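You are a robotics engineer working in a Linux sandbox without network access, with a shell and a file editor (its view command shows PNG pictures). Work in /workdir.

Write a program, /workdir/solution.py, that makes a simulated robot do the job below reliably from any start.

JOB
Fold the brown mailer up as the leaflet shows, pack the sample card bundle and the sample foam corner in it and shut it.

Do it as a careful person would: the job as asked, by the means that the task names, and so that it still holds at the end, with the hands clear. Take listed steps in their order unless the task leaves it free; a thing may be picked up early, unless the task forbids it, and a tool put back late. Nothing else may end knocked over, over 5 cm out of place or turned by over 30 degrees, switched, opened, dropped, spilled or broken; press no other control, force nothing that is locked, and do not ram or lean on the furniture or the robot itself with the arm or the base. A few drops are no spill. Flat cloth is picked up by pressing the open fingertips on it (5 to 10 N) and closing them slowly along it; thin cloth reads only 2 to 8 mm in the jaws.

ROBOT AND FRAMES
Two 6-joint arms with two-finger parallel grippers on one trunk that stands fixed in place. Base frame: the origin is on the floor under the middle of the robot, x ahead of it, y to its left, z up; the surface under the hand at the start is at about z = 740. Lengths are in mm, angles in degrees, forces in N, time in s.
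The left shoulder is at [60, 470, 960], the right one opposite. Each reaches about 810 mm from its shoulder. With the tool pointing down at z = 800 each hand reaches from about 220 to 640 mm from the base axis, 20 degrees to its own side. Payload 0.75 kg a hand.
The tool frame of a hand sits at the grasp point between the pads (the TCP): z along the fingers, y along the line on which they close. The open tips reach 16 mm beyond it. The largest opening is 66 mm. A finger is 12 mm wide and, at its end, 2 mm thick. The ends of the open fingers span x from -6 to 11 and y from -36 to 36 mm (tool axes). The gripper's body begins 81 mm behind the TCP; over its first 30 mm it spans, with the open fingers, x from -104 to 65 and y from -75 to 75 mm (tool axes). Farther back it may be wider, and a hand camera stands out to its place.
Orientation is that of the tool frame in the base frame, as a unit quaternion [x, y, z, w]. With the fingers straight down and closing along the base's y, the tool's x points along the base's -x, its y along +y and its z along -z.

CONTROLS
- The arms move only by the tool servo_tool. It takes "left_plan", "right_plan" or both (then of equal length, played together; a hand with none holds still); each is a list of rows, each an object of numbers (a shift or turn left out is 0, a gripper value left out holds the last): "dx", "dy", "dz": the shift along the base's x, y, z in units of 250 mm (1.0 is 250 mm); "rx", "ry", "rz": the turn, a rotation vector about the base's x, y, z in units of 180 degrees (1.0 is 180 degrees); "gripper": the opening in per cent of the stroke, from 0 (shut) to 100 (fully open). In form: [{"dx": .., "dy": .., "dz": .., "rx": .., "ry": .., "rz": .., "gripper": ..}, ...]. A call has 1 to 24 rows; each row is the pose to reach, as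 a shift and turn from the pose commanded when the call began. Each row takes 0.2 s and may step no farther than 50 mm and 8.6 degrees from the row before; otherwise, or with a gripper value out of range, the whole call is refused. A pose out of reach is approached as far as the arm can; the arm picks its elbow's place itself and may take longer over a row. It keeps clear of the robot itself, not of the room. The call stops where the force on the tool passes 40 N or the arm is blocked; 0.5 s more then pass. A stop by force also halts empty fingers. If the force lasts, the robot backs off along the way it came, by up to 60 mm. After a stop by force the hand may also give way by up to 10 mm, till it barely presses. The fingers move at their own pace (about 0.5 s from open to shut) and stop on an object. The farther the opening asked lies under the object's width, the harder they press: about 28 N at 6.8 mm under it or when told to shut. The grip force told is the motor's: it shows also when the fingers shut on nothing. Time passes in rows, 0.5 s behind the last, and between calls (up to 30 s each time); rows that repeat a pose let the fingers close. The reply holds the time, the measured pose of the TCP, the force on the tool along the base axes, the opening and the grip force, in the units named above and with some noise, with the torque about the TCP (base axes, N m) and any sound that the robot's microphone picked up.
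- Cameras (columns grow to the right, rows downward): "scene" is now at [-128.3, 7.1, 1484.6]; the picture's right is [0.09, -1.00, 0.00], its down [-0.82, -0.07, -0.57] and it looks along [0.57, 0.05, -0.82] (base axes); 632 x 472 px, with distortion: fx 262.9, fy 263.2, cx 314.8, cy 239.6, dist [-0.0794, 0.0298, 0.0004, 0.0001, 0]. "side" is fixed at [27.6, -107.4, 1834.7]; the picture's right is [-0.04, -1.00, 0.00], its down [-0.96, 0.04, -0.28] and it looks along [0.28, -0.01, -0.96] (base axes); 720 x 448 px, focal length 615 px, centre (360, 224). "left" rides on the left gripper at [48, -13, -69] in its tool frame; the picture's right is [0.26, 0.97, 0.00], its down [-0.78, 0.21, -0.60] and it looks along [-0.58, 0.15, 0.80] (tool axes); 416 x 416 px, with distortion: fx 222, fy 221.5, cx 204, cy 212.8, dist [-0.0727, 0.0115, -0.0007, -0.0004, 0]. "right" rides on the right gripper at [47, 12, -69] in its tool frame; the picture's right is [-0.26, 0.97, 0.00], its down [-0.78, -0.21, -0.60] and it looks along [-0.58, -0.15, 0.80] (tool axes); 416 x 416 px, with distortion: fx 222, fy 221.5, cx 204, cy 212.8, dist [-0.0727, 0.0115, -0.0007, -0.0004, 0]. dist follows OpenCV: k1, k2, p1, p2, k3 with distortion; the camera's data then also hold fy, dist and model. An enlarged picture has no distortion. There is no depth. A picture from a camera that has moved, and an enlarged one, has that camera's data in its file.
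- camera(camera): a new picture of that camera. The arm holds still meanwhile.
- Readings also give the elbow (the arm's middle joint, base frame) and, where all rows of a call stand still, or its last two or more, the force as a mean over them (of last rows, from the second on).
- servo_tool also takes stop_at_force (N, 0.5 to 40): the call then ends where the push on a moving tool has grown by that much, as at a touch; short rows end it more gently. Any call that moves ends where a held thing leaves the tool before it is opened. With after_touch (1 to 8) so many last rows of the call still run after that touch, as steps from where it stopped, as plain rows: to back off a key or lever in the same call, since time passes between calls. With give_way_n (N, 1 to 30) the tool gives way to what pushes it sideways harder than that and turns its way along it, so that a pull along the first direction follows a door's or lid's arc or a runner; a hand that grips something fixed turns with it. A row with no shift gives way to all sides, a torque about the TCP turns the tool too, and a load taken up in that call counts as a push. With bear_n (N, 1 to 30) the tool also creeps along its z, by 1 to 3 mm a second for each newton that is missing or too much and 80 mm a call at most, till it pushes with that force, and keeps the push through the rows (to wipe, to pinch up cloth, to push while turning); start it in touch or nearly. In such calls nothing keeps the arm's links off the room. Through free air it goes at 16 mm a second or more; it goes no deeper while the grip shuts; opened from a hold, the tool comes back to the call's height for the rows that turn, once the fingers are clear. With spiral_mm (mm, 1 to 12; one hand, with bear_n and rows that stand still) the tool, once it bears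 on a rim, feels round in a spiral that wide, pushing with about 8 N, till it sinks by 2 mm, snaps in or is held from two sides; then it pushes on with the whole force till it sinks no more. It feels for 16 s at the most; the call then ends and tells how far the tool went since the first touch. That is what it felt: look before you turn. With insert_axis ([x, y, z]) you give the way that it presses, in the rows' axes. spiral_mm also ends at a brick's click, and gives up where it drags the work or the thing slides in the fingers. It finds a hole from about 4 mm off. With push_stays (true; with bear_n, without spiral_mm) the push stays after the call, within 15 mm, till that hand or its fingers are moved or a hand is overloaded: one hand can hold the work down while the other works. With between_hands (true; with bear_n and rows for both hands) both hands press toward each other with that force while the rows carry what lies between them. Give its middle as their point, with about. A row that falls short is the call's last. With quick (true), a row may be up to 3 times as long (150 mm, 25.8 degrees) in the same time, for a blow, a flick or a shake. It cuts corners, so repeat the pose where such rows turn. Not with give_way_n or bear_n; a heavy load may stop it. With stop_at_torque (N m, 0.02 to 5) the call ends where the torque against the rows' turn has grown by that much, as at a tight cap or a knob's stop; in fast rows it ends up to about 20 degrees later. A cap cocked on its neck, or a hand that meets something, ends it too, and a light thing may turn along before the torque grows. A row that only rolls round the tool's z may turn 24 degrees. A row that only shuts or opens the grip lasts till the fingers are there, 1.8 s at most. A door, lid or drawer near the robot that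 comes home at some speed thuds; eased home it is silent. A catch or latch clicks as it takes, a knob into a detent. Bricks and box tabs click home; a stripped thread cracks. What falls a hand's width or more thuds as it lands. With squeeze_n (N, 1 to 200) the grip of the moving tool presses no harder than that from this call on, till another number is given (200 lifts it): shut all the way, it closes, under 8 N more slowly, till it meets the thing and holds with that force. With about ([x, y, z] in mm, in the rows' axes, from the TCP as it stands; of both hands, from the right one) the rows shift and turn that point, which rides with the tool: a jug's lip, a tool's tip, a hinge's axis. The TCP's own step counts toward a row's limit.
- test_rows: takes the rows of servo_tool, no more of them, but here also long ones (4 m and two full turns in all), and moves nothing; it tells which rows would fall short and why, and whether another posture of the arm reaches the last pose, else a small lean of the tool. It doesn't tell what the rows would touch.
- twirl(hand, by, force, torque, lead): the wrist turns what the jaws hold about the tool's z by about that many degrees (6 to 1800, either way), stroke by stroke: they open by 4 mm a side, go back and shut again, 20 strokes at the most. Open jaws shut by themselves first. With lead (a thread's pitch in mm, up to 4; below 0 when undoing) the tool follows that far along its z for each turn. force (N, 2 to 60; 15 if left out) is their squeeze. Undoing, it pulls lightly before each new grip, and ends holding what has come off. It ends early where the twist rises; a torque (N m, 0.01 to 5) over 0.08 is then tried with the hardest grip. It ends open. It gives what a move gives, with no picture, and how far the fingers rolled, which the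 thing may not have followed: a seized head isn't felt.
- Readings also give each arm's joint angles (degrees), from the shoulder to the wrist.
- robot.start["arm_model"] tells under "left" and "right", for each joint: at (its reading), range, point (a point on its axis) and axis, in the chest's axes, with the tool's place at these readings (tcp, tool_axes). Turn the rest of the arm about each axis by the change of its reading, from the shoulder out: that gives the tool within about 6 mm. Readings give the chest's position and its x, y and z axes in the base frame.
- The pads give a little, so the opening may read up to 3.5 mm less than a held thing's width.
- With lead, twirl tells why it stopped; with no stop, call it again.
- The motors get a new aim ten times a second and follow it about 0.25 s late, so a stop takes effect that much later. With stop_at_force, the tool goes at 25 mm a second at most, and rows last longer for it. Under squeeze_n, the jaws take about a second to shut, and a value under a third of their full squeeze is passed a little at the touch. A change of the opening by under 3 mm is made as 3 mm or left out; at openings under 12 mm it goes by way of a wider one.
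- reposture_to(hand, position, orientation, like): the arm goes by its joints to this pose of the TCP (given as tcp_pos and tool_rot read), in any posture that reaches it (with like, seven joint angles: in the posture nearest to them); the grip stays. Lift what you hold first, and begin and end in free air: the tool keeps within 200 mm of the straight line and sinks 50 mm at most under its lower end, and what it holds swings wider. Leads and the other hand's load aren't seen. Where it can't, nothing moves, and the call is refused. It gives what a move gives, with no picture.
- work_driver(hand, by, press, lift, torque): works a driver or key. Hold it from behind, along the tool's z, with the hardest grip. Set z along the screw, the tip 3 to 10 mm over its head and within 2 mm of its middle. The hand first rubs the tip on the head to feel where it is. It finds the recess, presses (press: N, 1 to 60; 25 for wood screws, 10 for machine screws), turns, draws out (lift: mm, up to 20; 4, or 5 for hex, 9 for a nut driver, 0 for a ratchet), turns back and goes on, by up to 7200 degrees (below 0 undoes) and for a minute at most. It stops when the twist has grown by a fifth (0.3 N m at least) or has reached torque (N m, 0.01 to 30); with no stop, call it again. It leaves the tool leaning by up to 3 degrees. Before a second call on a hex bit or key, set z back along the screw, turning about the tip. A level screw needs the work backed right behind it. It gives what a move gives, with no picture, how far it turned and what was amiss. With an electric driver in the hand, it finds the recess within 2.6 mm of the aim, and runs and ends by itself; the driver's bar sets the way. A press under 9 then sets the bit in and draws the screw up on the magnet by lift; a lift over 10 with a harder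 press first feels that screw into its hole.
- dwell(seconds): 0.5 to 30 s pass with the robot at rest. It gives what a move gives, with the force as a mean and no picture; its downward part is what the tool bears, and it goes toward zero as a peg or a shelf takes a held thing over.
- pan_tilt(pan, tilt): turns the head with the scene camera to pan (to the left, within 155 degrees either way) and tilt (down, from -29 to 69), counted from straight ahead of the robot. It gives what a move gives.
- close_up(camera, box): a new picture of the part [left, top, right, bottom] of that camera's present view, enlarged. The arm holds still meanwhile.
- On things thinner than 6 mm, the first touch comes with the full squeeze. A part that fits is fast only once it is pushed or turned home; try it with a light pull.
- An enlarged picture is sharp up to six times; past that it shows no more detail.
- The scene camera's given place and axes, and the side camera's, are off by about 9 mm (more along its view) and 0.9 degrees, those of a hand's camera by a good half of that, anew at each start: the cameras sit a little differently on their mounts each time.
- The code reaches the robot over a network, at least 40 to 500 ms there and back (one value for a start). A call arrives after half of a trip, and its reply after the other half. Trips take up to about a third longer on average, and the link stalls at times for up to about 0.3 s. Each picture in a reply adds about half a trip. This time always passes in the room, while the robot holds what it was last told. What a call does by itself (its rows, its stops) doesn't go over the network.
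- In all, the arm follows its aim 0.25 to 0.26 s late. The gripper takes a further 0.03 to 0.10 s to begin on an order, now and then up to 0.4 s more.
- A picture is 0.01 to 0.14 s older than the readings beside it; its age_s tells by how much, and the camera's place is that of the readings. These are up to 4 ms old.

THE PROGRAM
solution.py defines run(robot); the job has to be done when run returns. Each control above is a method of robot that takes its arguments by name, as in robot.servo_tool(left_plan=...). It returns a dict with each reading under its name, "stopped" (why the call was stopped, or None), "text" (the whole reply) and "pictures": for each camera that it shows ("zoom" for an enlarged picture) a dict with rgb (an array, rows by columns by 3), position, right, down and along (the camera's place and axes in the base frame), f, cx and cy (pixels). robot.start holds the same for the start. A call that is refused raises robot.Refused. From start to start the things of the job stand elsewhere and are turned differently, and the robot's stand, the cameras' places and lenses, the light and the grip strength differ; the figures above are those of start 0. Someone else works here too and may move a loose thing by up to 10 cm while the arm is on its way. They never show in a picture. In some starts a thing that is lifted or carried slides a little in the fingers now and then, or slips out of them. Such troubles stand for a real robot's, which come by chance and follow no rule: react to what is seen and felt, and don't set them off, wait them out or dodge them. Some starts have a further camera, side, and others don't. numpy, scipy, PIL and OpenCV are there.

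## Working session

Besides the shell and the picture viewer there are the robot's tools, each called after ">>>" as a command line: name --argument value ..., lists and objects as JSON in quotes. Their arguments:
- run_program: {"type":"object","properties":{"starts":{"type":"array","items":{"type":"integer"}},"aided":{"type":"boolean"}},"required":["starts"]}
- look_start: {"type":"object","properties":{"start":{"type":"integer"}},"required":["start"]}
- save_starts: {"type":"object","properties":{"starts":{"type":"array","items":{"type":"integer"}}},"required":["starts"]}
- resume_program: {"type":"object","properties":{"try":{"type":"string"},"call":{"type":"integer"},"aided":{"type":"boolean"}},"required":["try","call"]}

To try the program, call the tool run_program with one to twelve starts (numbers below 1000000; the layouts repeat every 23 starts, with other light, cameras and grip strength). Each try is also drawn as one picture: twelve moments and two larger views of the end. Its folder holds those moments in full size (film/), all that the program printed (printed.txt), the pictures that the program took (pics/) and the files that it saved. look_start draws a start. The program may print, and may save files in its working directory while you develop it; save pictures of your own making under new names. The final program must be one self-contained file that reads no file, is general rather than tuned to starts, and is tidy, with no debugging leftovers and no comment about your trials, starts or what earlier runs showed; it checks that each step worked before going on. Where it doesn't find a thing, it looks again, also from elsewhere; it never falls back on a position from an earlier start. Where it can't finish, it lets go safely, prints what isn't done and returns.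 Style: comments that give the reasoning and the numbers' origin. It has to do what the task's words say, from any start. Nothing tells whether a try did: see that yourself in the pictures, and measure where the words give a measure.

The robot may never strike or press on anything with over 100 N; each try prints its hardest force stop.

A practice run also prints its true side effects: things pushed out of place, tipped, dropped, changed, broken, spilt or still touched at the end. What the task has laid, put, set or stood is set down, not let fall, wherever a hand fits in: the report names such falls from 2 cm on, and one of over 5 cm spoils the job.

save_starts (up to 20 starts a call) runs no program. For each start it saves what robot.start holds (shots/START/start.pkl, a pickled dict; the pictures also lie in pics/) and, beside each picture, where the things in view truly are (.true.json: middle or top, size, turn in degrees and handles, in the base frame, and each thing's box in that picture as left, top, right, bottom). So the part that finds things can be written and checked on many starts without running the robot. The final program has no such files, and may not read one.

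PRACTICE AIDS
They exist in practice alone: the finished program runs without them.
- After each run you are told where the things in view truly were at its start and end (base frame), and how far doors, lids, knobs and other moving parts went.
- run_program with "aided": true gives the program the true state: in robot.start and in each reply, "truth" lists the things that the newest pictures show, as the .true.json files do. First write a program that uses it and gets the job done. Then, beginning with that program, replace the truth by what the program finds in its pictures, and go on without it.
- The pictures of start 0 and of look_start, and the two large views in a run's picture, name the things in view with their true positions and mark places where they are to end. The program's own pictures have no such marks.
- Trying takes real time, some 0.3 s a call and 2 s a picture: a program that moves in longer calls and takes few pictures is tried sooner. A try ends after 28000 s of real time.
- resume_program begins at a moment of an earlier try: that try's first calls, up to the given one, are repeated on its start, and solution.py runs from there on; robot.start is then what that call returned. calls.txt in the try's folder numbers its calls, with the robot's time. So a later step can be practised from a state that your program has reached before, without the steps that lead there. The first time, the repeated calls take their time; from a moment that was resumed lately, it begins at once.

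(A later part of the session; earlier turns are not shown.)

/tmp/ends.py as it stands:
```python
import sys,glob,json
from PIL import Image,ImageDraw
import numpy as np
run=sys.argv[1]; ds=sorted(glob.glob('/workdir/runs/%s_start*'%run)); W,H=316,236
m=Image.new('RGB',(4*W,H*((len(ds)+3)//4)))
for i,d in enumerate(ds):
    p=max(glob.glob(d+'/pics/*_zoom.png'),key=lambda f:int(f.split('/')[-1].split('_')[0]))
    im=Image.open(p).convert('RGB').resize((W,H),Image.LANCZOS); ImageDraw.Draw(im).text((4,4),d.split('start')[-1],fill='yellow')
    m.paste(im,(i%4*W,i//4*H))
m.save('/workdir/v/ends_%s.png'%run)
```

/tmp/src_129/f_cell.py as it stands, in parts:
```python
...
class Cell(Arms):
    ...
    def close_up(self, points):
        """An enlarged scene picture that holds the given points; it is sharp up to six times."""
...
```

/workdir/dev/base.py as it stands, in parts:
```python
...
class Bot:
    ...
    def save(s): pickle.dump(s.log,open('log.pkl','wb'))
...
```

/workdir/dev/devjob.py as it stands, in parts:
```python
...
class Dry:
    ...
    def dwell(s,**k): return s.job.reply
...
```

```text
truly, at the end (base frame, mm): brown mailer middle [359.0, 8.0, 741.0], turned -91.0 degrees; sample card bundle middle [359.0, 46.0, 751.0], turned -92.0 degrees; brown mailer inside top [363.0, 8.0, 743.0], turned -91.0 degrees; sample foam corner middle [351.0, -15.0, 751.0], turned -92.0 degrees; mailer leaflet middle [592.0, -402.0, 873.0], turned -89.0 degrees; brown mailer left wall top middle [360.0, 98.0, 804.0], turned to 94.1 degrees (shut 90.0, open 0.0); brown mailer left front ear middle [328.0, 99.0, 772.0], turned to 89.5 degrees (shut 90.0, open 0.0); brown mailer left outer wall middle [360.0, 102.0, 773.0], turned to 89.6 degrees (shut 90.0, open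 0.0); brown mailer right wall top middle [357.0, -82.0, 804.0], turned to 94.0 degrees (shut 90.0, open 0.0); brown mailer left inner wall middle [360.0, 95.0, 773.0], turned to 85.3 degrees (shut 90.0, open 0.0); brown mailer left back ear middle [391.0, 98.0, 771.0], turned to 89.5 degrees (shut 90.0, open 0.0); brown mailer left lid wing middle [361.0, 85.0, 780.0], turned to 103.3 degrees (shut 90.0, open 0.0); brown mailer right outer wall middle [357.0, -85.0, 773.0], turned to 89.6 degrees (shut 90.0, open 0.0); brown mailer right front ear middle [325.0, -81.0, 772.0], turned to 89.5 degrees (shut 90.0, open 0.0); brown mailer right inner wall middle [357.0, -78.0, 773.0], turned to 85.3 degrees (shut 90.0, open 0.0); brown mailer right lid wing middle [358.0, -72.0, 779.0], turned to 93.5 degrees (shut 90.0, open 0.0)
truly, parts that move: brown mailer left back ear turns from 90 (shut) to 0 (open) degrees: 0 at the start, -1.5 to 154.1 on the way, 89.5 at the end; brown mailer left outer wall turns from 90 (shut) to 0 (open) degrees: -0 at the start, -0 to 90.5 on the way, 89.6 at the end; brown mailer left wall top turns from 90 (shut) to 0 (open) degrees: 0 at the start, -1.2 to 95 on the way, 94.1 at the end; brown mailer left inner wall turns from 90 (shut) to 0 (open) degrees: 0 at the start, 0 to 131.8 on the way, 85.3 at the end; brown mailer right back ear turns from 90 (shut) to 0 (open) degrees: 0 at the start, -4.3 to 155.6 on the way, 89.5 at the end; brown mailer right wall top turns from 90 (shut) to 0 (open) degrees: 0 at the start, -0.6 to 95 on the way, 94 at the end; brown mailer left lid wing turns from 90 (shut) to 0 (open) degrees: 0 at the start, -14.4 to 172 on the way, 103.3 at the end; brown mailer right inner wall turns from 90 (shut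) to 0 (open) degrees: 0 at the start, 0 to 129.3 on the way, 85.3 at the end
The mailer is folded, packed and shut.

start 482913: the program ran to its end; ended at 1546 s after 764 calls; force stops 2, the hardest at 41 N; side effects: none; picture: runs/130_start482913/film.png
truly, at the start (base frame, mm): brown mailer middle [347.0, -48.0, 741.0], turned -77.0 degrees; sample card bundle middle [448.0, 329.0, 748.0], turned -13.0 degrees; brown mailer inside top [351.0, -47.0, 743.0], turned -77.0 degrees; sample foam corner middle [416.0, -348.0, 748.0], turned -65.0 degrees; brown mailer right wall top middle [382.0, -204.0, 741.0], turned to 0.0 degrees (shut 90.0, open 0.0); brown mailer right inner wall middle [390.0, -237.0, 741.0], turned to 0.0 degrees (shut 90.0, open 0.0); brown mailer right outer wall middle [375.0, -170.0, 741.0], turned to -0.0 degrees (shut 90.0, open 0.0); brown mailer right front ear middle [288.0, -179.0, 741.0], turned to -0.0 degrees (shut 90.0, open 0.0); brown mailer right back ear middle [457.0, -141.0, 741.0], turned to 0.0 degrees (shut 90.0, open 0.0); brown mailer front wall middle [262.0, -67.0, 741.0], turned to 0.0 degrees (shut 90.0, open 0.0); brown mailer left inner wall middle [305.0, 142.0, 741.0], turned to 0.0 degrees (shut 90.0, open 0.0); brown mailer left wall top middle [312.0, 108.0, 741.0], turned to 0.0 degrees (shut 90.0, open 0.0); brown mailer left outer wall middle [320.0, 74.0, 741.0], turned to -0.0 degrees (shut 90.0, open 0.0); brown mailer left front ear middle [238.0, 45.0, 741.0], turned to -0.0 degrees (shut 90.0, open 0.0); brown mailer back wall middle [433.0, -28.0, 741.0], turned to -0.0 degrees (shut 90.0, open 0.0); brown mailer right lid wing middle [541.0, -112.0, 741.0], turned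 to 0.0 degrees (shut 90.0, open 0.0)
truly, at the end (base frame, mm): brown mailer middle [354.0, 6.0, 741.0], turned -90.0 degrees; sample card bundle middle [353.0, 45.0, 751.0], turned -91.0 degrees; brown mailer inside top [358.0, 6.0, 743.0], turned -90.0 degrees; sample foam corner middle [341.0, -16.0, 751.0], turned -91.0 degrees; brown mailer left wall top middle [354.0, 96.0, 804.0], turned to 93.6 degrees (shut 90.0, open 0.0); brown mailer left outer wall middle [354.0, 100.0, 773.0], turned to 89.6 degrees (shut 90.0, open 0.0); brown mailer left front ear middle [322.0, 96.0, 772.0], turned to 89.5 degrees (shut 90.0, open 0.0); brown mailer right wall top middle [354.0, -84.0, 804.0], turned to 93.8 degrees (shut 90.0, open 0.0); brown mailer left inner wall middle [354.0, 93.0, 773.0], turned to 85.8 degrees (shut 90.0, open 0.0); brown mailer left back ear middle [384.0, 96.0, 771.0], turned to 89.5 degrees (shut 90.0, open 0.0); brown mailer left lid wing middle [355.0, 83.0, 780.0], turned to 103.3 degrees (shut 90.0, open 0.0); brown mailer right front ear middle [322.0, -84.0, 772.0], turned to 89.5 degrees (shut 90.0, open 0.0); brown mailer right outer wall middle [354.0, -87.0, 773.0], turned to 89.6 degrees (shut 90.0, open 0.0); brown mailer right inner wall middle [354.0, -80.0, 773.0], turned to 85.6 degrees (shut 90.0, open 0.0); brown mailer right lid wing middle [355.0, -74.0, 779.0], turned to 94.8 degrees (shut 90.0, open 0.0); brown mailer right back ear middle [385.0, -84.0, 771.0], turned to 89.5 degrees (shut 90.0, open 0.0)
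truly, parts that move: brown mailer right wall top turns from 90 (shut) to 0 (open) degrees: 0 at the start, -0.4 to 95 on the way, 93.8 at the end; brown mailer right inner wall turns from 90 (shut) to 0 (open) degrees: 0 at the start, 0 to 128.8 on the way, 85.6 at the end; brown mailer right outer wall turns from 90 (shut) to 0 (open) degrees: -0 at the start, -0.5 to 90.5 on the way, 89.6 at the end; brown mailer right front ear turns from 90 (shut) to 0 (open) degrees: -0 at the start, -72.5 to 170.7 on the way, 89.5 at the end; brown mailer right back ear turns from 90 (shut) to 0 (open) degrees: 0 at the start, -3.3 to 155.2 on the way, 89.5 at the end; brown mailer front wall turns from 90 (shut) to 0 (open) degrees: 0 at the start, 0 to 160.6 on the way, 89.3 at the end; brown mailer left inner wall turns from 90 (shut) to 0 (open) degrees: 0 at the start, -0.6 to 131.7 on the way, 85.8 at the end; brown mailer left wall top turns from 90 (shut) to 0 (open) degrees: 0 at the start, -0.9 to 95 on the way, 93.6 at the end
The mailer is folded, packed and shut.
```

```bash
cd /workdir; cmp solution.py /tmp/solution_129.py && echo same; python3 /tmp/ends.py 130; cat src/i_pack.py
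```

```text
same
# ---------------------------------------------------------------- packing
class Grip:
    """A way to take a thing and lay it in the box: the spot gripped, in the thing's own frame, and where it goes."""

    def __init__(self, spot, place, turn):
        self.spot, self.place, self.turn = np.array([*spot, 0.0]), place, turn

    def axes(self, lean):
        """In the box the fingers close along X, and the hand leans forward to keep its camera off the lid."""
        return yawed(-self.turn) @ aim([0, lean, -1], [0, 1, 0])


LEAN = 0.28                          # tangent of that lean
# For each thing: its hand, the width gripped, the squeeze (foam dents from 7 N on) and the two grips that fit the box,
# whose floor is 168 by 110 mm. The foam corner is taken by one of its legs.
PACKING = {'card bundle': ('left', 52, 14, [Grip((0, 0), (-24, 0), 0), Grip((0, 0), (-24, 0), 180)]),
           'foam corner': ('right', 24, 7, [Grip((-23, 10), (36, -7), 0), Grip((10, -23), (36, 6), -90)])}
SURE = 0.66                          # a picture of the thing matches better than this; anything else matches worse
LIKELY = 0.55                        # enough close by, where the fingers hide a part and nothing else is in question


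class Packer(Folder):
    """Finds the card bundle and the foam corner, moves them out of the way and lays them in the box."""

    def glances(self, name):
        """The best match for a thing in one look after another.

        First the scene camera looks over the whole table and then closely at the best match, a second time with the
        arms standing aside. After that the hands' cameras look down on each part of the table in turn.
        """
        for _ in range(2):
            view = self.close_up(np.array([[x, y, 0] for x in (220, 700) for y in (-520, 520)]))
            near = find_thing(view, name, np.array([450, 0, 0]), (230, 540)).middle
            view = self.close_up(near + [[x, y, 0] for x in (-90, 90) for y in (-90, 90)])
            yield find_thing(view, name, near, (21, 21))
            self.swing(**{hand: Way(REST[hand] + [-40, -130 * SIDE[hand], 60], DOWN) for hand in HANDS})
        self.rest(*HANDS)
        for hand in (PACKING[name][0], OTHER[PACKING[name][0]]):
            for y in -SIDE[hand] * np.array([200, 420]):
                self.swing(**{hand: Way([300, y, 290], DOWN, OPEN)})      # over the upright lid's 235 mm
                view = self.hand_view(hand)
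                self.rest(hand)
                yield find_thing(view, name, np.array([430, y, 0]), (200, 240))

    def find(self, name):
        return next((thing for thing in self.glances(name) if thing.match > SURE), None)

    @staticmethod
    def grip_way(thing, grip, lean, lift, opening=None, push=(0, 0, 0)):
        """With no lift, the finger ends are 4 mm over the table, so they just clear the box's floor too."""
        R = yawed(thing.yaw) @ grip.axes(lean)
        return Way(thing.world(grip.spot) + (4 + lift) * UP - R @ TIP, R, opening, push)

    def approach(self, thing, grip, lean):
        """The hand comes down over the thing's middle, from where no finger hides it from the camera."""
        above = Grip((0, 0), grip.place, grip.turn)
        return [self.grip_way(thing, above, lean, lift, OPEN) for lift in (130, 60)]

    def haul(self, thing, goal, grip, lean):
        """The easiest way from one place of a thing to another, 14 mm over the table: its margin and its poses.

        The thing may be turned either way round, and evenly or mostly toward the end.
        """
        hand, shift, options = PACKING[thing.name][0], goal.middle - thing.middle, []
        short, first = wrap(goal.yaw - thing.yaw), self.approach(thing, grip, lean)
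        for turn, delay in itertools.product((short, short - 360 * np.sign(short)), (1, 2.5)):
            count = int(max(abs(turn) / 8, np.linalg.norm(shift) / 30, 2))
            places = [Thing(thing.name, *(thing.middle + part * shift)[:2], thing.yaw + turn * part ** delay)
                      for part in np.linspace(0, 1, count + 1)]
            ways = [self.grip_way(place, grip, lean, 14) for place in places]
            margin = self.comfort(hand, first + [self.grip_way(thing, grip, lean, 0)] + ways)
            options.append((margin - abs(turn) / 60 - delay / 2, ways))
        return max(options, key=lambda option: option[0])

    def holds(self, name):
        """Whether the jaws' opening fits the thing; foam may be squashed to less than half."""
        hand, width = PACKING[name][:2]
        return 0.4 * width < self.arm[hand].width < width + 5

    def pick(self, thing, grip, lean):
        """Grips a thing on the table after a last look from the hand; False if it has gone or is not in the jaws."""
        hand, width, squeeze, _ = PACKING[thing.name]
        high, low = self.approach(thing, grip, lean)
        self.swing(**{hand: high})
        self.go(hand, low)
        seen = find_thing(self.hand_view(hand), thing.name, thing.middle, (30, 30), looks=hues)
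        turn = wrap(seen.yaw - thing.yaw, 180 if thing.name == 'card bundle' else 360)
        self.say('pick', thing.name, seen.middle - thing.middle, turn, seen.match)
        if seen.match < LIKELY or np.linalg.norm(seen.middle - thing.middle) > 20 or abs(turn) > 15:
            return False
        thing.middle, thing.yaw = seen.middle, thing.yaw + turn
        self.go(hand, self.grip_way(thing, grip, lean, 40))
        self.settle(hand, self.grip_way(thing, grip, lean, 22, min(OPEN, width + 22)), 1.2)
        self.touch(hand, self.grip_way(thing, grip, lean, 0))
        self.touch(hand, self.grip_way(thing, grip, lean, 0, 0), squeeze_n=squeeze)
        self.say('gripped', self.arm[hand].width, self.where(hand))
        return self.holds(thing.name)

    def carry(self, name, ways, step=25):
        """Takes a thing along; False if it has left the jaws or has met something. A little sliding does no harm."""
        hand = PACKING[name][0]
        for _ in range(3):
            arrived = self.go(hand, *ways, step=step, free=False, carrying=True)
            if arrived or not self.holds(name) or 'left the tool' not in self.stopped:
                return arrived and self.holds(name)
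            ways = ways[np.argmin([np.linalg.norm(way.p - self.arm[hand].pose()[0]) for way in ways]):]
        return False

    def set_down(self, thing, grip, lean, opening):
        """Lowers what the hand holds onto the table or the box's floor and opens; False if it did not get there."""
        hand = PACKING[thing.name][0]
        self.carry(thing.name, [self.grip_way(thing, grip, lean, 2, push=-2 * UP)], 9)
        self.say('down', self.arm[hand].width, self.where(hand))
        if self.where(hand)[2] > THICK + 2:          # it stands on something
            return False
        self.shift(hand, 0 * UP, opening, free=False)
        self.shift(hand, 25 * UP, free=False, step=9, squeeze_n=200)
        return True

    def bring(self, thing, goal, grip, lean):
        """Carries a thing low over the table, where a slip is no fall, and lays it down; True if it got there."""
        return (self.pick(thing, grip, lean) and self.carry(thing.name, self.haul(thing, goal, grip, lean)[1])
                and self.set_down(goal, grip, lean, OPEN))

    def lift_off(self, hand):
        """Straight up from whatever the hand did, sideways out from before the lid, and to rest."""
        if self.where(hand)[2] < 100:
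            self.shift(hand, 3 * UP, OPEN, free=False, squeeze_n=200)
            self.shift(hand, (115 - self.where(hand)[2]) * UP, free=False, step=20)
        if self.mailer.boxed and abs(self.where(hand)[0]) < 200 and self.where(hand)[1] < HALF_Y:
            self.shift(hand, [0, min(-50 - self.where(hand)[1], 0), 10])
            self.shift(hand, [SIDE[hand] * 240 - self.where(hand)[0], 0, 0])
        self.rest(hand)

    def free_spots(self, thing, keep_off):
        """The nearest few spots on the thing's side of the table that are clear of some points and of the leaflet."""
        s = -SIDE[PACKING[thing.name][0]]
        spots = np.array([(x, s * y, 0) for x in range(290, 600, 40) for y in range(200, 520, 40)], float)
        # The thing reaches 52 mm from its middle; the rest of each gap is room for the hand.
        room = np.array([min(np.linalg.norm((keep_off - spot)[:, :2], axis=1).min() - 105,
                             self.room.off_leaflet(spot) - 120, depth_in(self.room.table, spot)[0] - 65, 0)
                         for spot in spots])
        handy = np.array([380, s * 400, 0])          # before its arm's shoulder
        cost = np.linalg.norm(spots - thing.middle, axis=1) + np.linalg.norm(spots - handy, axis=1) - 10 * room
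        return spots[np.argsort(cost)[:4], :2]

    def slide(self, thing, goal):
        """Draws a thing 80 mm toward a place with the fingertips on its top, which needs no set turn of the hand."""
        hand, _, _, grips = PACKING[thing.name]
        start = thing.world(grips[0].spot) + THICK * UP
        end = start + 80 * unit(goal.middle - thing.middle)
        # The hand leans by 31 degrees, to any side; the last number of each stop is the push in N.
        stops = (start + 70 * UP, 0), (start + 10 * UP, 0), (start, 6), (end, 6), (end + 70 * UP, 0)
        turns = [aim(yawed(side) @ [0.6, 0, -1], yawed(camera) @ [1, 0, 0])
                 for side in range(0, 360, 45) for camera in range(0, 360, 60)]
        ways = max(([Way(point - R @ TIP, R, 0, -force * UP) for point, force in stops] for R in turns),
                   key=lambda ways: self.comfort(hand, ways))
        self.say('slide', thing.name, self.comfort(hand, ways))
        if self.comfort(hand, ways) < -8:
            raise Failed(f'the {thing.name} is out of reach')
        self.swing(**{hand: ways[0]})
        self.go(hand, ways[1])
        self.press(hand, ways[2])
        self.touch(hand, ways[3], step=9)
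        self.let_go(hand)

    def park(self, thing, keep_off):
        """Lays a thing on the handiest free spot, turned so that it is easy to take again; False if it lies so now."""
        hand, _, _, grips = PACKING[thing.name]
        # On the open table the hand may also be turned by half a turn and lean either way.
        turned = [Grip(grip.spot[:2], grip.place, grip.turn + 180) for grip in grips]
        # For the next grip the hand's camera will point forward and outward, 60 degrees from where it does in the box.
        goals = [Thing(thing.name, *spot, grip.turn - 90 - 60 * SIDE[hand])
                 for spot in self.free_spots(thing, keep_off) for grip in grips]
        options = []
        for lean, goal, grip in itertools.product((LEAN, 0.6, -0.3), goals, grips + turned):
            options.append((self.haul(thing, goal, grip, lean)[0], goal, grip, lean))
            if options[-1][0] > 8:
                break
        margin, goal, grip, lean = max(options, key=lambda option: option[0])
        self.say('park', thing.name, margin, goal.middle, lean)
        if np.linalg.norm(goal.middle - thing.middle) < 15 and abs(wrap(goal.yaw - thing.yaw)) < 15:
            return False
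        if margin > -5:
            self.bring(thing, goal, grip, lean)
        else:
            self.slide(thing, goal)
        self.lift_off(hand)
        return True

    def put_aside(self, name, keep_off):
        """Moves a thing if it lies within 40 mm of where the mailer will be; on a crowded table less must do."""
        for gap in (40, 8, 8, 8, 8, 8):
            thing = self.find(name)
            if thing is None:
                raise Failed(f'the {name} was not found')
            clear = np.linalg.norm((keep_off[:, None] - thing.corners())[..., :2], axis=2).min() > gap
            if clear or not self.park(thing, keep_off):
                return
        raise Failed(f'the {name} could not be put out of the way')

    def in_box(self, name, place, turn):
        """A thing as it would lie at a place given in the mailer's frame."""
        return Thing(name, *self.mailer.world([*place, 0])[:2], self.mailer.yaw + turn)

    def load(self, thing, station):
        """One attempt to lay a thing in the box, which belongs at the station; True if it was let go there."""
        name = thing.name
        hand, width, _, grips = PACKING[name]
        # With the grip 205 mm from the box's middle, the hand's body stays clear of the wall and of the lid's wing.
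        stops = [(self.in_box(name, ([SIDE[hand] * 205, 0, 0] - yawed(grip.turn) @ grip.spot)[:2], grip.turn), grip)
                 for grip in grips]
        margin, beside, grip = max(((self.haul(thing, *stop, LEAN)[0], *stop) for stop in stops),
                                   key=lambda option: option[0])
        self.say('load', name, margin)
        crowded = np.abs(self.mailer.local(thing.corners())[:, 0]).min() < HALF_X + 35
        if crowded:                                  # no finger fits between the two, so the box is slid off it
            box = self.mailer
            self.drag(Mailer(box.x, box.y + 60 * np.sign(box.y - thing.middle[1]), box.yaw))
        busy = station.world([[x, y, 0] for x in (-230, 0, 230) for y in (-60, 60)])
        if (crowded or margin < -5) and self.park(thing, busy):
            return False
        # A thing may slide in the jaws on its way, so it is gripped afresh beside the box before it goes over the wall.
        if self.bring(thing, beside, grip, LEAN) and self.pick(beside, grip, LEAN):
            self.look()
            goal = self.in_box(name, grip.place, grip.turn)
            # At this height it clears the wall's 65 mm even if it hangs by its upper edge.
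            high = [self.grip_way(place, grip, LEAN, 84) for place in (beside, goal)]
            if self.carry(name, high):
                self.note('over')
                if self.set_down(goal, grip, LEAN, width + 7):
                    self.shift(hand, 75 * UP, step=20)
                    return True
            if self.holds(name):                     # something is in the way: back to the table, so that nothing falls
                self.shift(hand, max(90 - self.where(hand)[2], 0) * UP, free=False)
                if self.carry(name, high[:1]):
                    self.set_down(beside, grip, LEAN, OPEN)
        self.lift_off(hand)
        return False

    def inspect(self, name):
        """Looks for a thing in the box with its hand's camera, coming from the front to stay off the lid."""
        hand = PACKING[name][0]
        s, R = SIDE[hand], aim([0, LEAN, -1], [0, 1, 0])
        if abs(self.where(hand)[0]) > 100:
            self.swing(**{hand: self.way([s * 230, -50, 115], R, OPEN)})
            self.go(hand, self.way([s * 20, -50, 115], R))
        self.go(hand, self.way([s * 20, -12, 105], R, OPEN))
        thing = find_thing(self.hand_view(hand), name, self.mailer.world([0, 0, 0]), (66, 66),
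                           top=THICK + BOARD, ground=CARD, looks=hues)
        self.say('inspected', self.mailer.local(thing.middle), wrap(thing.yaw - self.mailer.yaw), thing.match)
        return thing

    def is_inside(self, thing):
        """The walls' inner faces are 84 and 55 mm from the middle; the picture may be 7 mm off."""
        return thing.match > LIKELY and (np.abs(self.mailer.local(thing.corners())[:, :2]) < [92, 62]).all()

    def pack(self, name, station):
        """Gets a thing into the box, which belongs at the station, and returns it as seen there from the hand."""
        for _ in range(9):
            self.look()
            self.place(station, 25)
            thing = self.find(name)
            if thing and not self.is_inside(thing) and not self.load(thing, station):
                continue
            thing = self.inspect(name)
            if self.is_inside(thing):
                return thing
            self.lift_off(PACKING[name][0])
        raise Failed(f'the {name} is not in the box')

    def push_left(self, thing, end, limit):
        """Pushes a thing in the box with the shut fingertips up to X = end, until its middle is seen left of limit."""
        def at(x, z):
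            return self.way([x, np.clip(Y, -8, 3), z], aim([0, LEAN, -1], [0, 1, 0]), 0)

        hand = PACKING[thing.name][0]
        for _ in range(3):
            # The fingers come down beside the bundle, or between the foam's legs.
            spot = thing.world([8, 8, 0]) if hand == 'right' else thing.middle + self.mailer.axes @ [42, 0, 0]
            X, Y, _ = self.mailer.local(spot)
            self.go(hand, at(X, 100), at(X, 30))
            self.touch(hand, at(X, 9), at(end, 9))
            self.note('pushed')
            self.touch(hand, at(end + 8, 12))
            self.go(hand, at(end + 8, 110))
            thing = self.inspect(thing.name)
            if not self.is_inside(thing) or self.mailer.local(thing.middle)[0] < limit:
                return
```

```bash
cd /workdir; ls runs/130_start719/pics | grep png | sort -n | tail -42 | tr '\n' ' '; echo; ls runs/130_start719/film; awk '$1>555 && $1<640 {printf "%s:%s:%s ",$1,$2,substr($4,1,5)}' runs/130_start719/calls.txt
```

```text
494_zoom.png 545_zoom.png 546_zoom.png 547_zoom.png 548_zoom.png 552_zoom.png 556_zoom.png 566_zoom.png 567_zoom.png 568_zoom.png 569_zoom.png 573_left.png 584_left.png 589_zoom.png 599_zoom.png 600_zoom.png 601_zoom.png 606_left.png 613_left.png 618_zoom.png 619_zoom.png 620_zoom.png 624_right.png 634_zoom.png 635_zoom.png 636_zoom.png 640_right.png 652_right.png 657_zoom.png 664_right.png 670_right.png 675_zoom.png 677_right.png 683_zoom.png 706_zoom.png 708_right.png 714_zoom.png 758_zoom.png 760_right.png 765_zoom.png 785_zoom.png 788_right.png 
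00_0s.png
01_39s.png
02_79s.png
03_135s.png
04_211s.png
05_336s.png
06_544s.png
07_677s.png
08_779s.png
09_914s.png
10_1130s.png
11_1330s.png
556:1016.9:servo 557:1018.1:servo 558:1018.2:camer 559:1019.1:servo 560:1020.9:servo 561:1026.4:servo 562:1027.9:servo 563:1028.0:close 564:1028.4:close 565:1029.0:close 566:1034.5:servo 567:1035.3:repos 568:1036.2:servo 569:1036.3:camer 570:1037.3:servo 571:1038.5:servo 572:1039.3:servo 573:1040.1:servo 574:1041.5:servo 575:1044.8:servo 576:1045.6:servo 577:1047.4:servo 578:1052.4:servo 579:1052.5:close 580:1052.8:close 581:1053.4:close 582:1059.3:servo 583:1060.3:servo 584:1061.5:servo 585:1061.5:camer 586:1062.4:servo 587:1063.2:servo 588:1064.5:servo 589:1067.2:servo 590:1071.2:servo 591:1072.1:servo 592:1073.4:servo 593:1074.6:servo 594:1076.0:servo 595:1077.2:servo 596:1077.2:camer 597:1078.2:servo 598:1079.5:servo 599:1080.8:servo 600:1083.0:servo 601:1083.1:close 602:1086.9:servo 603:1089.5:servo 604:1090.7:servo 605:1091.9:servo 606:1093.3:servo 607:1094.1:servo 608:1094.1:camer 609:1095.7:servo 610:1098.1:servo 611:1099.1:servo 612:1100.5:servo 613:1101.7:servo 614:1101.8:camer 615:1102.8:servo 616:1104.6:servo 617:1110.1:servo 618:1111.7:servo 619:1111.8:close 620:1116.4:servo 621:1116.5:camer 622:1120.7:servo 623:1126.0:servo 624:1127.2:servo 625:1129.5:servo 626:1129.6:close 627:1134.6:servo 628:1136.4:servo 629:1138.0:servo 630:1143.5:servo 631:1146.1:servo 632:1147.8:servo 633:1153.3:servo 634:1156.6:servo 635:1158.4:servo 636:1159.6:servo 637:1160.4:servo 638:1161.3:servo 639:1162.3:servo 
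```

```bash
cd /workdir; python3 - <<'E'
from PIL import Image, ImageDraw
d='runs/130_start719/pics/'
ns=['569_zoom','573_left','584_left','589_zoom','599_zoom','600_zoom','606_left','613_left']
W,H=350,300
im=Image.new('RGB',(W*4,H*2))
for i,n in enumerate(ns):
    a=Image.open(d+n+'.png').convert('RGB').resize((W,H))
    ImageDraw.Draw(a).text((3,3),n,fill=(255,255,0))
    im.paste(a,((i%4)*W,(i//4)*H))
im.save('v/chk719.png')
E
awk '$1>520 && $1<560 {printf "%s:%s:%s ",$1,$2,substr($4,1,5)}' runs/130_start719/calls.txt; echo; sed -n 136,153p src/d_arm.py; sed -n 1,12p src/d_arm.py; sed -n 171,194p src/d_arm.py
```

```text
521:964.2:servo 522:965.6:servo 523:967.0:servo 524:971.0:servo 525:972.0:servo 526:973.2:servo 527:974.4:servo 528:976.2:servo 529:977.2:servo 530:977.2:camer 531:978.2:servo 532:979.0:servo 533:980.4:servo 534:981.9:servo 535:982.0:close 536:986.6:servo 537:987.6:servo 538:988.9:servo 539:989.8:servo 540:990.8:servo 541:992.6:servo 542:998.1:servo 543:999.6:servo 544:1000.4:repos 545:1000.5:close 546:1000.8:close 547:1001.5:close 548:1007.1:servo 549:1008.7:servo 550:1010.5:servo 551:1011.3:servo 552:1011.3:camer 553:1012.7:servo 554:1014.5:servo 555:1015.5:servo 556:1016.9:servo 557:1018.1:servo 558:1018.2:camer 559:1019.1:servo 
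class Arms:
    """Moves both arms along true poses; each joint is commanded ahead by its sag and friction."""

    def __init__(self, robot):
        self.robot = robot
        self.arm = {hand: Arm(hand, robot.start) for hand in HANDS}
        self.clicks = 0                  # how many have been heard
        self.stopped = ''                # why the last move ended early
        self.patience = np.inf           # how many more stops the present step may meet
        self.order = list(HANDS)         # the hand that moved last comes first

    def take(self, reply):
        """Takes in the readings of a reply."""
        self.clicks += str(reply.get('heard', '')).count('click')
        for arm in self.arm.values():
            arm.read(reply)
        return reply

# ---------------------------------------------------------------- the arms
JOINTS = [0, 1, 3, 4, 5, 6]          # the third of the seven readings is a fixed joint
OPEN = 66.0                          # the largest opening
TIP = np.array([2.5, 0.0, 16.0])     # middle between the finger ends, in the tool frame
# The soft joints as measured on this kind of arm: degrees of give for each N m, and the usual size of three causes of
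# lag with how much they vary: a constant, a sag for each N m of gravity, and friction. The lag is refined on the way.
GIVE = np.radians([0.75, 0.26, 0.27, 0.7, 0.55, 0.7])
USUAL_LAG = np.radians([[0, 0, 0.25], [0.35, 0.09, 0.6], [0, 0.19, 0.55], [0, 0.4, 0.23], [0, 0.3, 0.25], [0, 0, 0.38]])
LAG_SPREAD = np.radians([0.3, 0.05, 0.12])
LAG_NOISE = np.radians(0.25)


    def rows(self, commands):
        """Rows for the first commands, as many as one call takes, and how many commands are done after each.

        A call has up to 24 rows of at most 50 mm and 8.6 degrees, in units of 250 mm and half a turn.
        """
        plans, done = {hand: [] for hand in commands}, []
        begin = last = {hand: self.arm[hand].chain(self.arm[hand].command)[:2] for hand in commands}
        for i in range(max(map(len, commands.values()))):
            now = {hand: path[min(i, len(path) - 1)] for hand, path in commands.items()}
            poses = {hand: self.arm[hand].chain(q)[:2] for hand, (q, _) in now.items()}
            steps = {hand: between(last[hand], poses[hand], 49, 8.5) for hand in commands}
            count = max(map(len, steps.values()))
            if len(done) + count > 24:
                break
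            for hand, (p0, R0) in begin.items():
                for p, R in steps[hand] + steps[hand][-1:] * (count - len(steps[hand])):
                    values = np.r_[(p - p0) / 250, turn_between(R0, R) / np.pi]
                    plans[hand].append(dict(zip(('dx', 'dy', 'dz', 'rx', 'ry', 'rz'), values.tolist())))
                    if now[hand][1] is not None:
                        plans[hand][-1]['gripper'] = float(100 * now[hand][1] / OPEN)
            done += [i] * (count - 1) + [i + 1]
            last = poses
        return {hand + '_plan': plan for hand, plan in plans.items()}, done
```

View /workdir/v/chk719.png

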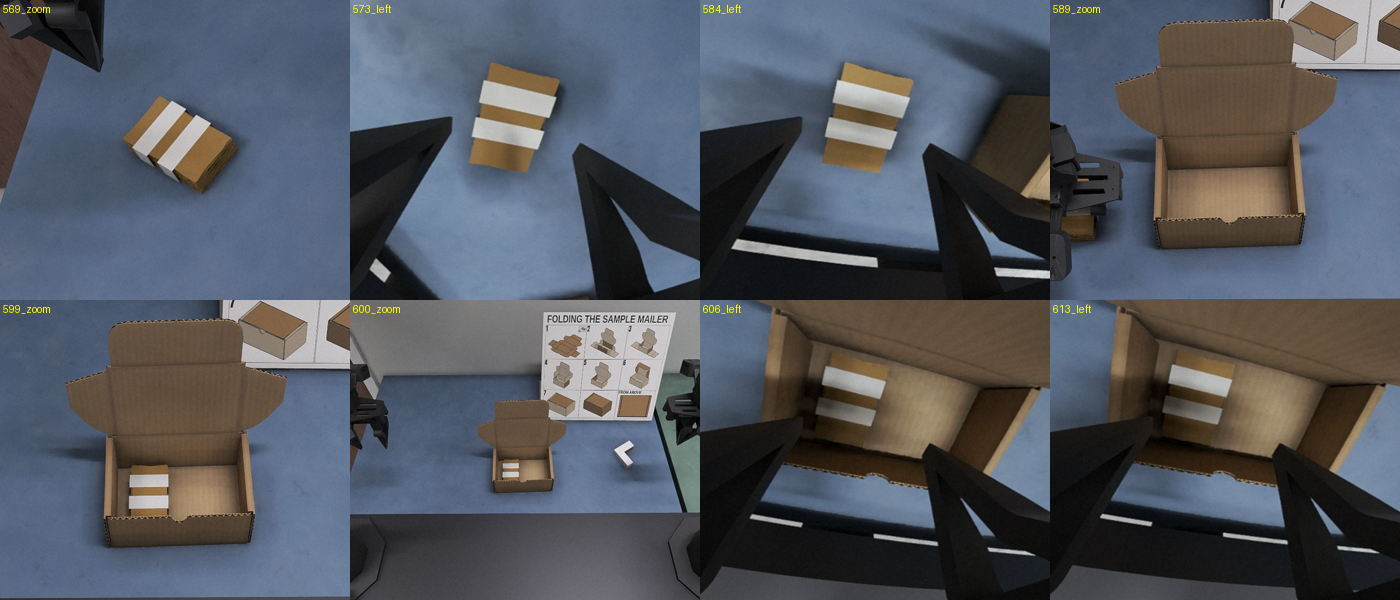

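```bash
cd /workdir; cat > solution.py <<'E'
def run(robot):
    s = robot.start
    print(s['stopped'], '|', [l for l in s['text'].split('\n') if not l.startswith(('right', 'chest', 'head', 'left_joint', 'left_elbow'))])
    r = robot.camera(camera='left')
    r = robot.close_up(camera='scene', box=[230, 170, 390, 290])
    print([(t['name'], t.get('centre'), t.get('yaw'), t.get('tilt')) for t in r.get('truth') or [] if t['name'] in ('sample card bundle', 'brown mailer')])
E
```

```text
(no output)
```

>>> resume_program --try "130_start719" --call 536 --aided true

```text
start 719: the program ran to its end; ended at 987 s after 2 calls; force stops 2, the hardest at 44 N; side effects: sample cards was dropped, not set down; sample card bundle was let fall 6 cm into its place; picture: runs/131_start719/film.png
truly, at the start (base frame, mm): brown mailer middle [331.0, 21.0, 741.0], turned -57.0 degrees; sample card bundle middle [296.0, 357.0, 748.0], turned -144.0 degrees; brown mailer inside top [334.0, 24.0, 743.0], turned -57.0 degrees; sample foam corner middle [429.0, -278.0, 748.0], turned -140.0 degrees; brown mailer left back ear middle [340.0, 165.0, 741.0], turned to 0.0 degrees (shut 90.0, open 0.0); brown mailer left outer wall middle [262.0, 126.0, 741.0], turned to -0.0 degrees (shut 90.0, open 0.0); brown mailer left wall top middle [243.0, 155.0, 741.0], turned to 0.0 degrees (shut 90.0, open 0.0); brown mailer left inner wall middle [225.0, 184.0, 741.0], turned to 0.0 degrees (shut 90.0, open 0.0); brown mailer left lid wing middle [420.0, 205.0, 741.0], turned to 0.0 degrees (shut 90.0, open 0.0); brown mailer back wall middle [405.0, 70.0, 741.0], turned to -0.0 degrees (shut 90.0, open 0.0); brown mailer right front ear middle [321.0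, -122.0, 741.0], turned to -0.0 degrees (shut 90.0, open 0.0); brown mailer left front ear middle [195.0, 70.0, 741.0], turned to -0.0 degrees (shut 90.0, open 0.0); brown mailer lid middle [477.0, 117.0, 741.0], turned to -0.0 degrees (shut 90.0, open 0.0); brown mailer right outer wall middle [399.0, -83.0, 741.0], turned to -0.0 degrees (shut 90.0, open 0.0); brown mailer right wall top middle [418.0, -113.0, 741.0], turned to 0.0 degrees (shut 90.0, open 0.0); brown mailer right inner wall middle [437.0, -141.0, 741.0], turned to 0.0 degrees (shut 90.0, open 0.0)
truly, at the end (base frame, mm): brown mailer middle [348.0, 10.0, 741.0], turned -88.0 degrees; sample card bundle middle [348.0, 51.0, 751.0], turned 91.0 degrees; brown mailer inside top [352.0, 10.0, 743.0], turned -88.0 degrees; sample foam corner middle [418.0, -357.0, 748.0], turned -149.0 degrees; brown mailer lid middle [406.0, 12.0, 859.0], turned to -0.9 degrees (shut 90.0, open 0.0); brown mailer left wall top middle [345.0, 100.0, 804.0], turned to 93.6 degrees (shut 90.0, open 0.0); brown mailer front wall middle [291.0, 9.0, 773.0], turned to 89.4 degrees (shut 90.0, open 0.0); brown mailer left inner wall middle [345.0, 97.0, 773.0], turned to 85.7 degrees (shut 90.0, open 0.0); brown mailer back wall middle [404.0, 12.0, 773.0], turned to 89.4 degrees (shut 90.0, open 0.0); brown mailer left outer wall middle [345.0, 104.0, 773.0], turned to 89.6 degrees (shut 90.0, open 0.0); brown mailer left front ear middle [313.0, 99.0, 772.0], turned to 89.5 degrees (shut 90.0, open 0.0); brown mailer left back ear middle [377.0, 101.0, 772.0], turned to 89.5 degrees (shut 90.0, open 0.0); brown mailer left lid wing middle [404.0, 117.0, 860.0], turned to -2.5 degrees (shut 90.0, open 0.0); brown mailer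 right wall top middle [350.0, -80.0, 804.0], turned to 93.8 degrees (shut 90.0, open 0.0); brown mailer tuck flap middle [408.0, 12.0, 942.0], turned to 0.1 degrees (shut 90.0, open 0.0); brown mailer right inner wall middle [350.0, -76.0, 773.0], turned to 85.6 degrees (shut 90.0, open 0.0)
truly, parts that move: brown mailer left back ear turns from 90 (shut) to 0 (open) degrees: 0 at the start, -1.7 to 156.6 on the way, 89.5 at the end; brown mailer left outer wall turns from 90 (shut) to 0 (open) degrees: -0 at the start, -0 to 90.5 on the way, 89.6 at the end; brown mailer left wall top turns from 90 (shut) to 0 (open) degrees: 0 at the start, -0.6 to 95 on the way, 93.6 at the end; brown mailer left inner wall turns from 90 (shut) to 0 (open) degrees: 0 at the start, 0 to 136.6 on the way, 85.7 at the end; brown mailer left lid wing turns from 90 (shut) to 0 (open) degrees: 0 at the start, -14 to 47.7 on the way, -2.5 at the end; brown mailer back wall turns from 90 (shut) to 0 (open) degrees: -0 at the start, -0 to 125 on the way, 89.4 at the end; brown mailer right front ear turns from 90 (shut) to 0 (open) degrees: -0 at the start, -54.1 to 168.1 on the way, 89.5 at the end; brown mailer left front ear turns from 90 (shut) to 0 (open) degrees: -0 at the start, -54.1 to 167.3 on the way, 89.5 at the end
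stopped in row 12 (left hand): the held thing left the tool; the commanded pose is now the measured one | ['time: 986.6', 'left_tcp_pos: [342.4, 36.9, 840.3]', 'left_tool_rot: [0.99, 0.066, 0.127, -0.002]', 'left_force: [0.2, -0.6, -0.2]', 'left_wrist_torque: [-0.02, 0.02, 0.07]', 'left_gripper_width: 0.0', 'left_grip_force: 0.0', "left joints allow a turn about the tool's z of: [70.0, -270.0]", 'stops so far: 2, the hardest at 44 N', 'stopped in row 12 (left hand): the held thing left the tool; the commanded pose is now the measured one']
[('brown mailer', [348.0, 10.0, 741.0], -88.0, 0), ('sample card bundle', [348.0, 51.0, 751.0], 91.0, 180)]
```

```bash
cd /workdir; cp /tmp/solution_129.py solution.py; cat > /tmp/stub_carry.py <<'E'
def run(robot):
    def show(tag, r):
        t = robot.close_up(camera='scene', box=[230, 170, 390, 290]).get('truth') or []
        robot.camera(camera='left')
        print(tag, r.get('stopped'), r.get('left_tcp_pos'), r.get('left_gripper_width'), r.get('left_grip_force'),
              [(x.get('centre'), x.get('yaw'), x.get('tilt')) for x in t if x['name'] == 'sample card bundle'])
    show('start', robot.dwell(seconds=0.5))
    show('up', robot.servo_tool(left_plan=[dict(dz=21 * k / 250) for k in range(1, 5)]))
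    for _ in range(4):
        show('across', robot.servo_tool(left_plan=[dict(dy=-22.6 * k / 250) for k in range(1, 3)]))
E
cp /tmp/stub_carry.py solution.py
```

```text
(no output)
```

>>> resume_program --try "130_start719" --call 535 --aided true

```text
start 719: the program ran to its end; ended at 990 s after 18 calls; force stops 2, the hardest at 44 N; side effects: sample cards was dropped, not set down; sample card bundle was let fall 7 cm into its place; picture: runs/132_start719/film.png
truly, at the start (base frame, mm): brown mailer middle [331.0, 21.0, 741.0], turned -57.0 degrees; sample card bundle middle [296.0, 357.0, 748.0], turned -144.0 degrees; brown mailer inside top [334.0, 24.0, 743.0], turned -57.0 degrees; sample foam corner middle [429.0, -278.0, 748.0], turned -140.0 degrees; brown mailer left back ear middle [340.0, 165.0, 741.0], turned to 0.0 degrees (shut 90.0, open 0.0); brown mailer left outer wall middle [262.0, 126.0, 741.0], turned to -0.0 degrees (shut 90.0, open 0.0); brown mailer left wall top middle [243.0, 155.0, 741.0], turned to 0.0 degrees (shut 90.0, open 0.0); brown mailer left inner wall middle [225.0, 184.0, 741.0], turned to 0.0 degrees (shut 90.0, open 0.0); brown mailer left lid wing middle [420.0, 205.0, 741.0], turned to 0.0 degrees (shut 90.0, open 0.0); brown mailer back wall middle [405.0, 70.0, 741.0], turned to -0.0 degrees (shut 90.0, open 0.0); brown mailer right front ear middle [321.0, -122.0, 741.0], turned to -0.0 degrees (shut 90.0, open 0.0); brown mailer left front ear middle [195.0, 70.0, 741.0], turned to -0.0 degrees (shut 90.0, open 0.0); brown mailer lid middle [477.0, 117.0, 741.0], turned to -0.0 degrees (shut 90.0, open 0.0); brown mailer right outer wall middle [399.0, -83.0, 741.0],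 turned to -0.0 degrees (shut 90.0, open 0.0); brown mailer right wall top middle [418.0, -113.0, 741.0], turned to 0.0 degrees (shut 90.0, open 0.0); brown mailer right inner wall middle [437.0, -141.0, 741.0], turned to 0.0 degrees (shut 90.0, open 0.0)
truly, at the end (base frame, mm): brown mailer middle [348.0, 9.0, 741.0], turned -88.0 degrees; sample card bundle middle [346.0, 149.0, 748.0], turned 92.0 degrees; brown mailer inside top [352.0, 9.0, 743.0], turned -88.0 degrees; sample foam corner middle [418.0, -357.0, 748.0], turned -149.0 degrees; brown mailer left wall top middle [345.0, 99.0, 804.0], turned to 93.8 degrees (shut 90.0, open 0.0); brown mailer lid middle [406.0, 11.0, 859.0], turned to -0.8 degrees (shut 90.0, open 0.0); brown mailer left inner wall middle [345.0, 95.0, 773.0], turned to 85.6 degrees (shut 90.0, open 0.0); brown mailer front wall middle [291.0, 7.0, 773.0], turned to 89.4 degrees (shut 90.0, open 0.0); brown mailer left outer wall middle [345.0, 102.0, 773.0], turned to 89.6 degrees (shut 90.0, open 0.0); brown mailer left front ear middle [313.0, 98.0, 772.0], turned to 89.5 degrees (shut 90.0, open 0.0); brown mailer left back ear middle [377.0, 100.0, 772.0], turned to 89.5 degrees (shut 90.0, open 0.0); brown mailer back wall middle [405.0, 11.0, 773.0], turned to 89.4 degrees (shut 90.0, open 0.0); brown mailer left lid wing middle [404.0, 116.0, 860.0], turned to -2.5 degrees (shut 90.0, open 0.0); brown mailer right wall top middle [350.0, -81.0, 804.0], turned to 93.8 degrees (shut 90.0, open 0.0); brown mailer tuck flap middle [408.0, 11.0, 942.0], turned to 0.1 degrees (shut 90.0, open 0.0); brown mailer right inner wall middle [350.0, -77.0, 773.0], turned to 85.6 degrees (shut 90.0, open 0.0)
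truly, parts that move: brown mailer left back ear turns from 90 (shut) to 0 (open) degrees: 0 at the start, -1.7 to 156.6 on the way, 89.5 at the end; brown mailer left outer wall turns from 90 (shut) to 0 (open) degrees: -0 at the start, -0 to 90.5 on the way, 89.6 at the end; brown mailer left wall top turns from 90 (shut) to 0 (open) degrees: 0 at the start, -0.6 to 95 on the way, 93.8 at the end; brown mailer left inner wall turns from 90 (shut) to 0 (open) degrees: 0 at the start, 0 to 136.6 on the way, 85.6 at the end; brown mailer left lid wing turns from 90 (shut) to 0 (open) degrees: 0 at the start, -14 to 47.7 on the way, -2.5 at the end; brown mailer back wall turns from 90 (shut) to 0 (open) degrees: -0 at the start, -0 to 125 on the way, 89.4 at the end; brown mailer right front ear turns from 90 (shut) to 0 (open) degrees: -0 at the start, -54.1 to 168.1 on the way, 89.5 at the end; brown mailer left front ear turns from 90 (shut) to 0 (open) degrees: -0 at the start, -54.1 to 167.3 on the way, 89.5 at the end
start None [339.1, 217.4, 757.1] 49.4 13.5 [([344.0, 215.0, 748.0], -89.0, 0)]
up None [334.5, 223.2, 831.8] 49.4 13.8 [([340.0, 221.0, 823.0], -89.0, 1)]
across None [336.7, 177.9, 837.7] 49.4 13.6 [([342.0, 175.0, 829.0], -90.0, 1)]
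across None [338.0, 132.3, 836.7] 49.4 13.8 [([344.0, 130.0, 824.0], -90.0, 1)]
across stopped in row 2 (left hand): the held thing left the tool; the commanded pose is now the measured one [339.1, 84.8, 836.7] 7.8 0.0 [([346.0, 149.0, 748.0], 92.0, 180)]
across None [339.6, 43.5, 836.9] 0.0 0.0 [([346.0, 149.0, 748.0], 92.0, 180)]
```

```bash
cd /workdir; cp /tmp/solution_129.py solution.py; grep -h -i 'left the tool' runs/*/notes.txt | wc -l; for f in runs/1[0-2]*/notes.txt; do grep -A3 -E '^ *gripped [0-9]' $f | grep -i 'left the tool' | sed "s|^|$(dirname $f | xargs basename) |" | cut -c1-110; done | head -30
```

```text
101
110_start10 STOP 579 stopped in row 8 (right hand): the held thing left the tool; the commanded pose is now th
114_start10 STOP 560 stopped in row 16 (left hand): the held thing left the tool; the commanded pose is now th
```

```bash
cd /workdir; cat /tmp/stub_carry.py > solution.py; cat >> solution.py <<'E'
    r = robot.servo_tool(left_plan=[dict(dy=28 * k / 250, gripper=100) for k in range(1, 5)])
    show('over', r)
    r = robot.servo_tool(left_plan=[dict(dz=-10 * k / 250) for k in range(1, 9)])
    show('down', r)
    show('grip', robot.servo_tool(left_plan=[dict(gripper=0)] * 3, squeeze_n=14))
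    show('lift', robot.servo_tool(left_plan=[dict(dz=12 * k / 250, dy=15 * k / 250) for k in range(1, 4)]))
    show('lay', robot.servo_tool(left_plan=[dict(dz=-9 * k / 250) for k in range(1, 5)]))
    show('open', robot.servo_tool(left_plan=[dict(gripper=100)] * 3))
    show('away', robot.servo_tool(left_plan=[dict(dz=25 * k / 250) for k in range(1, 5)]))
E
```

```text
(no output)
```

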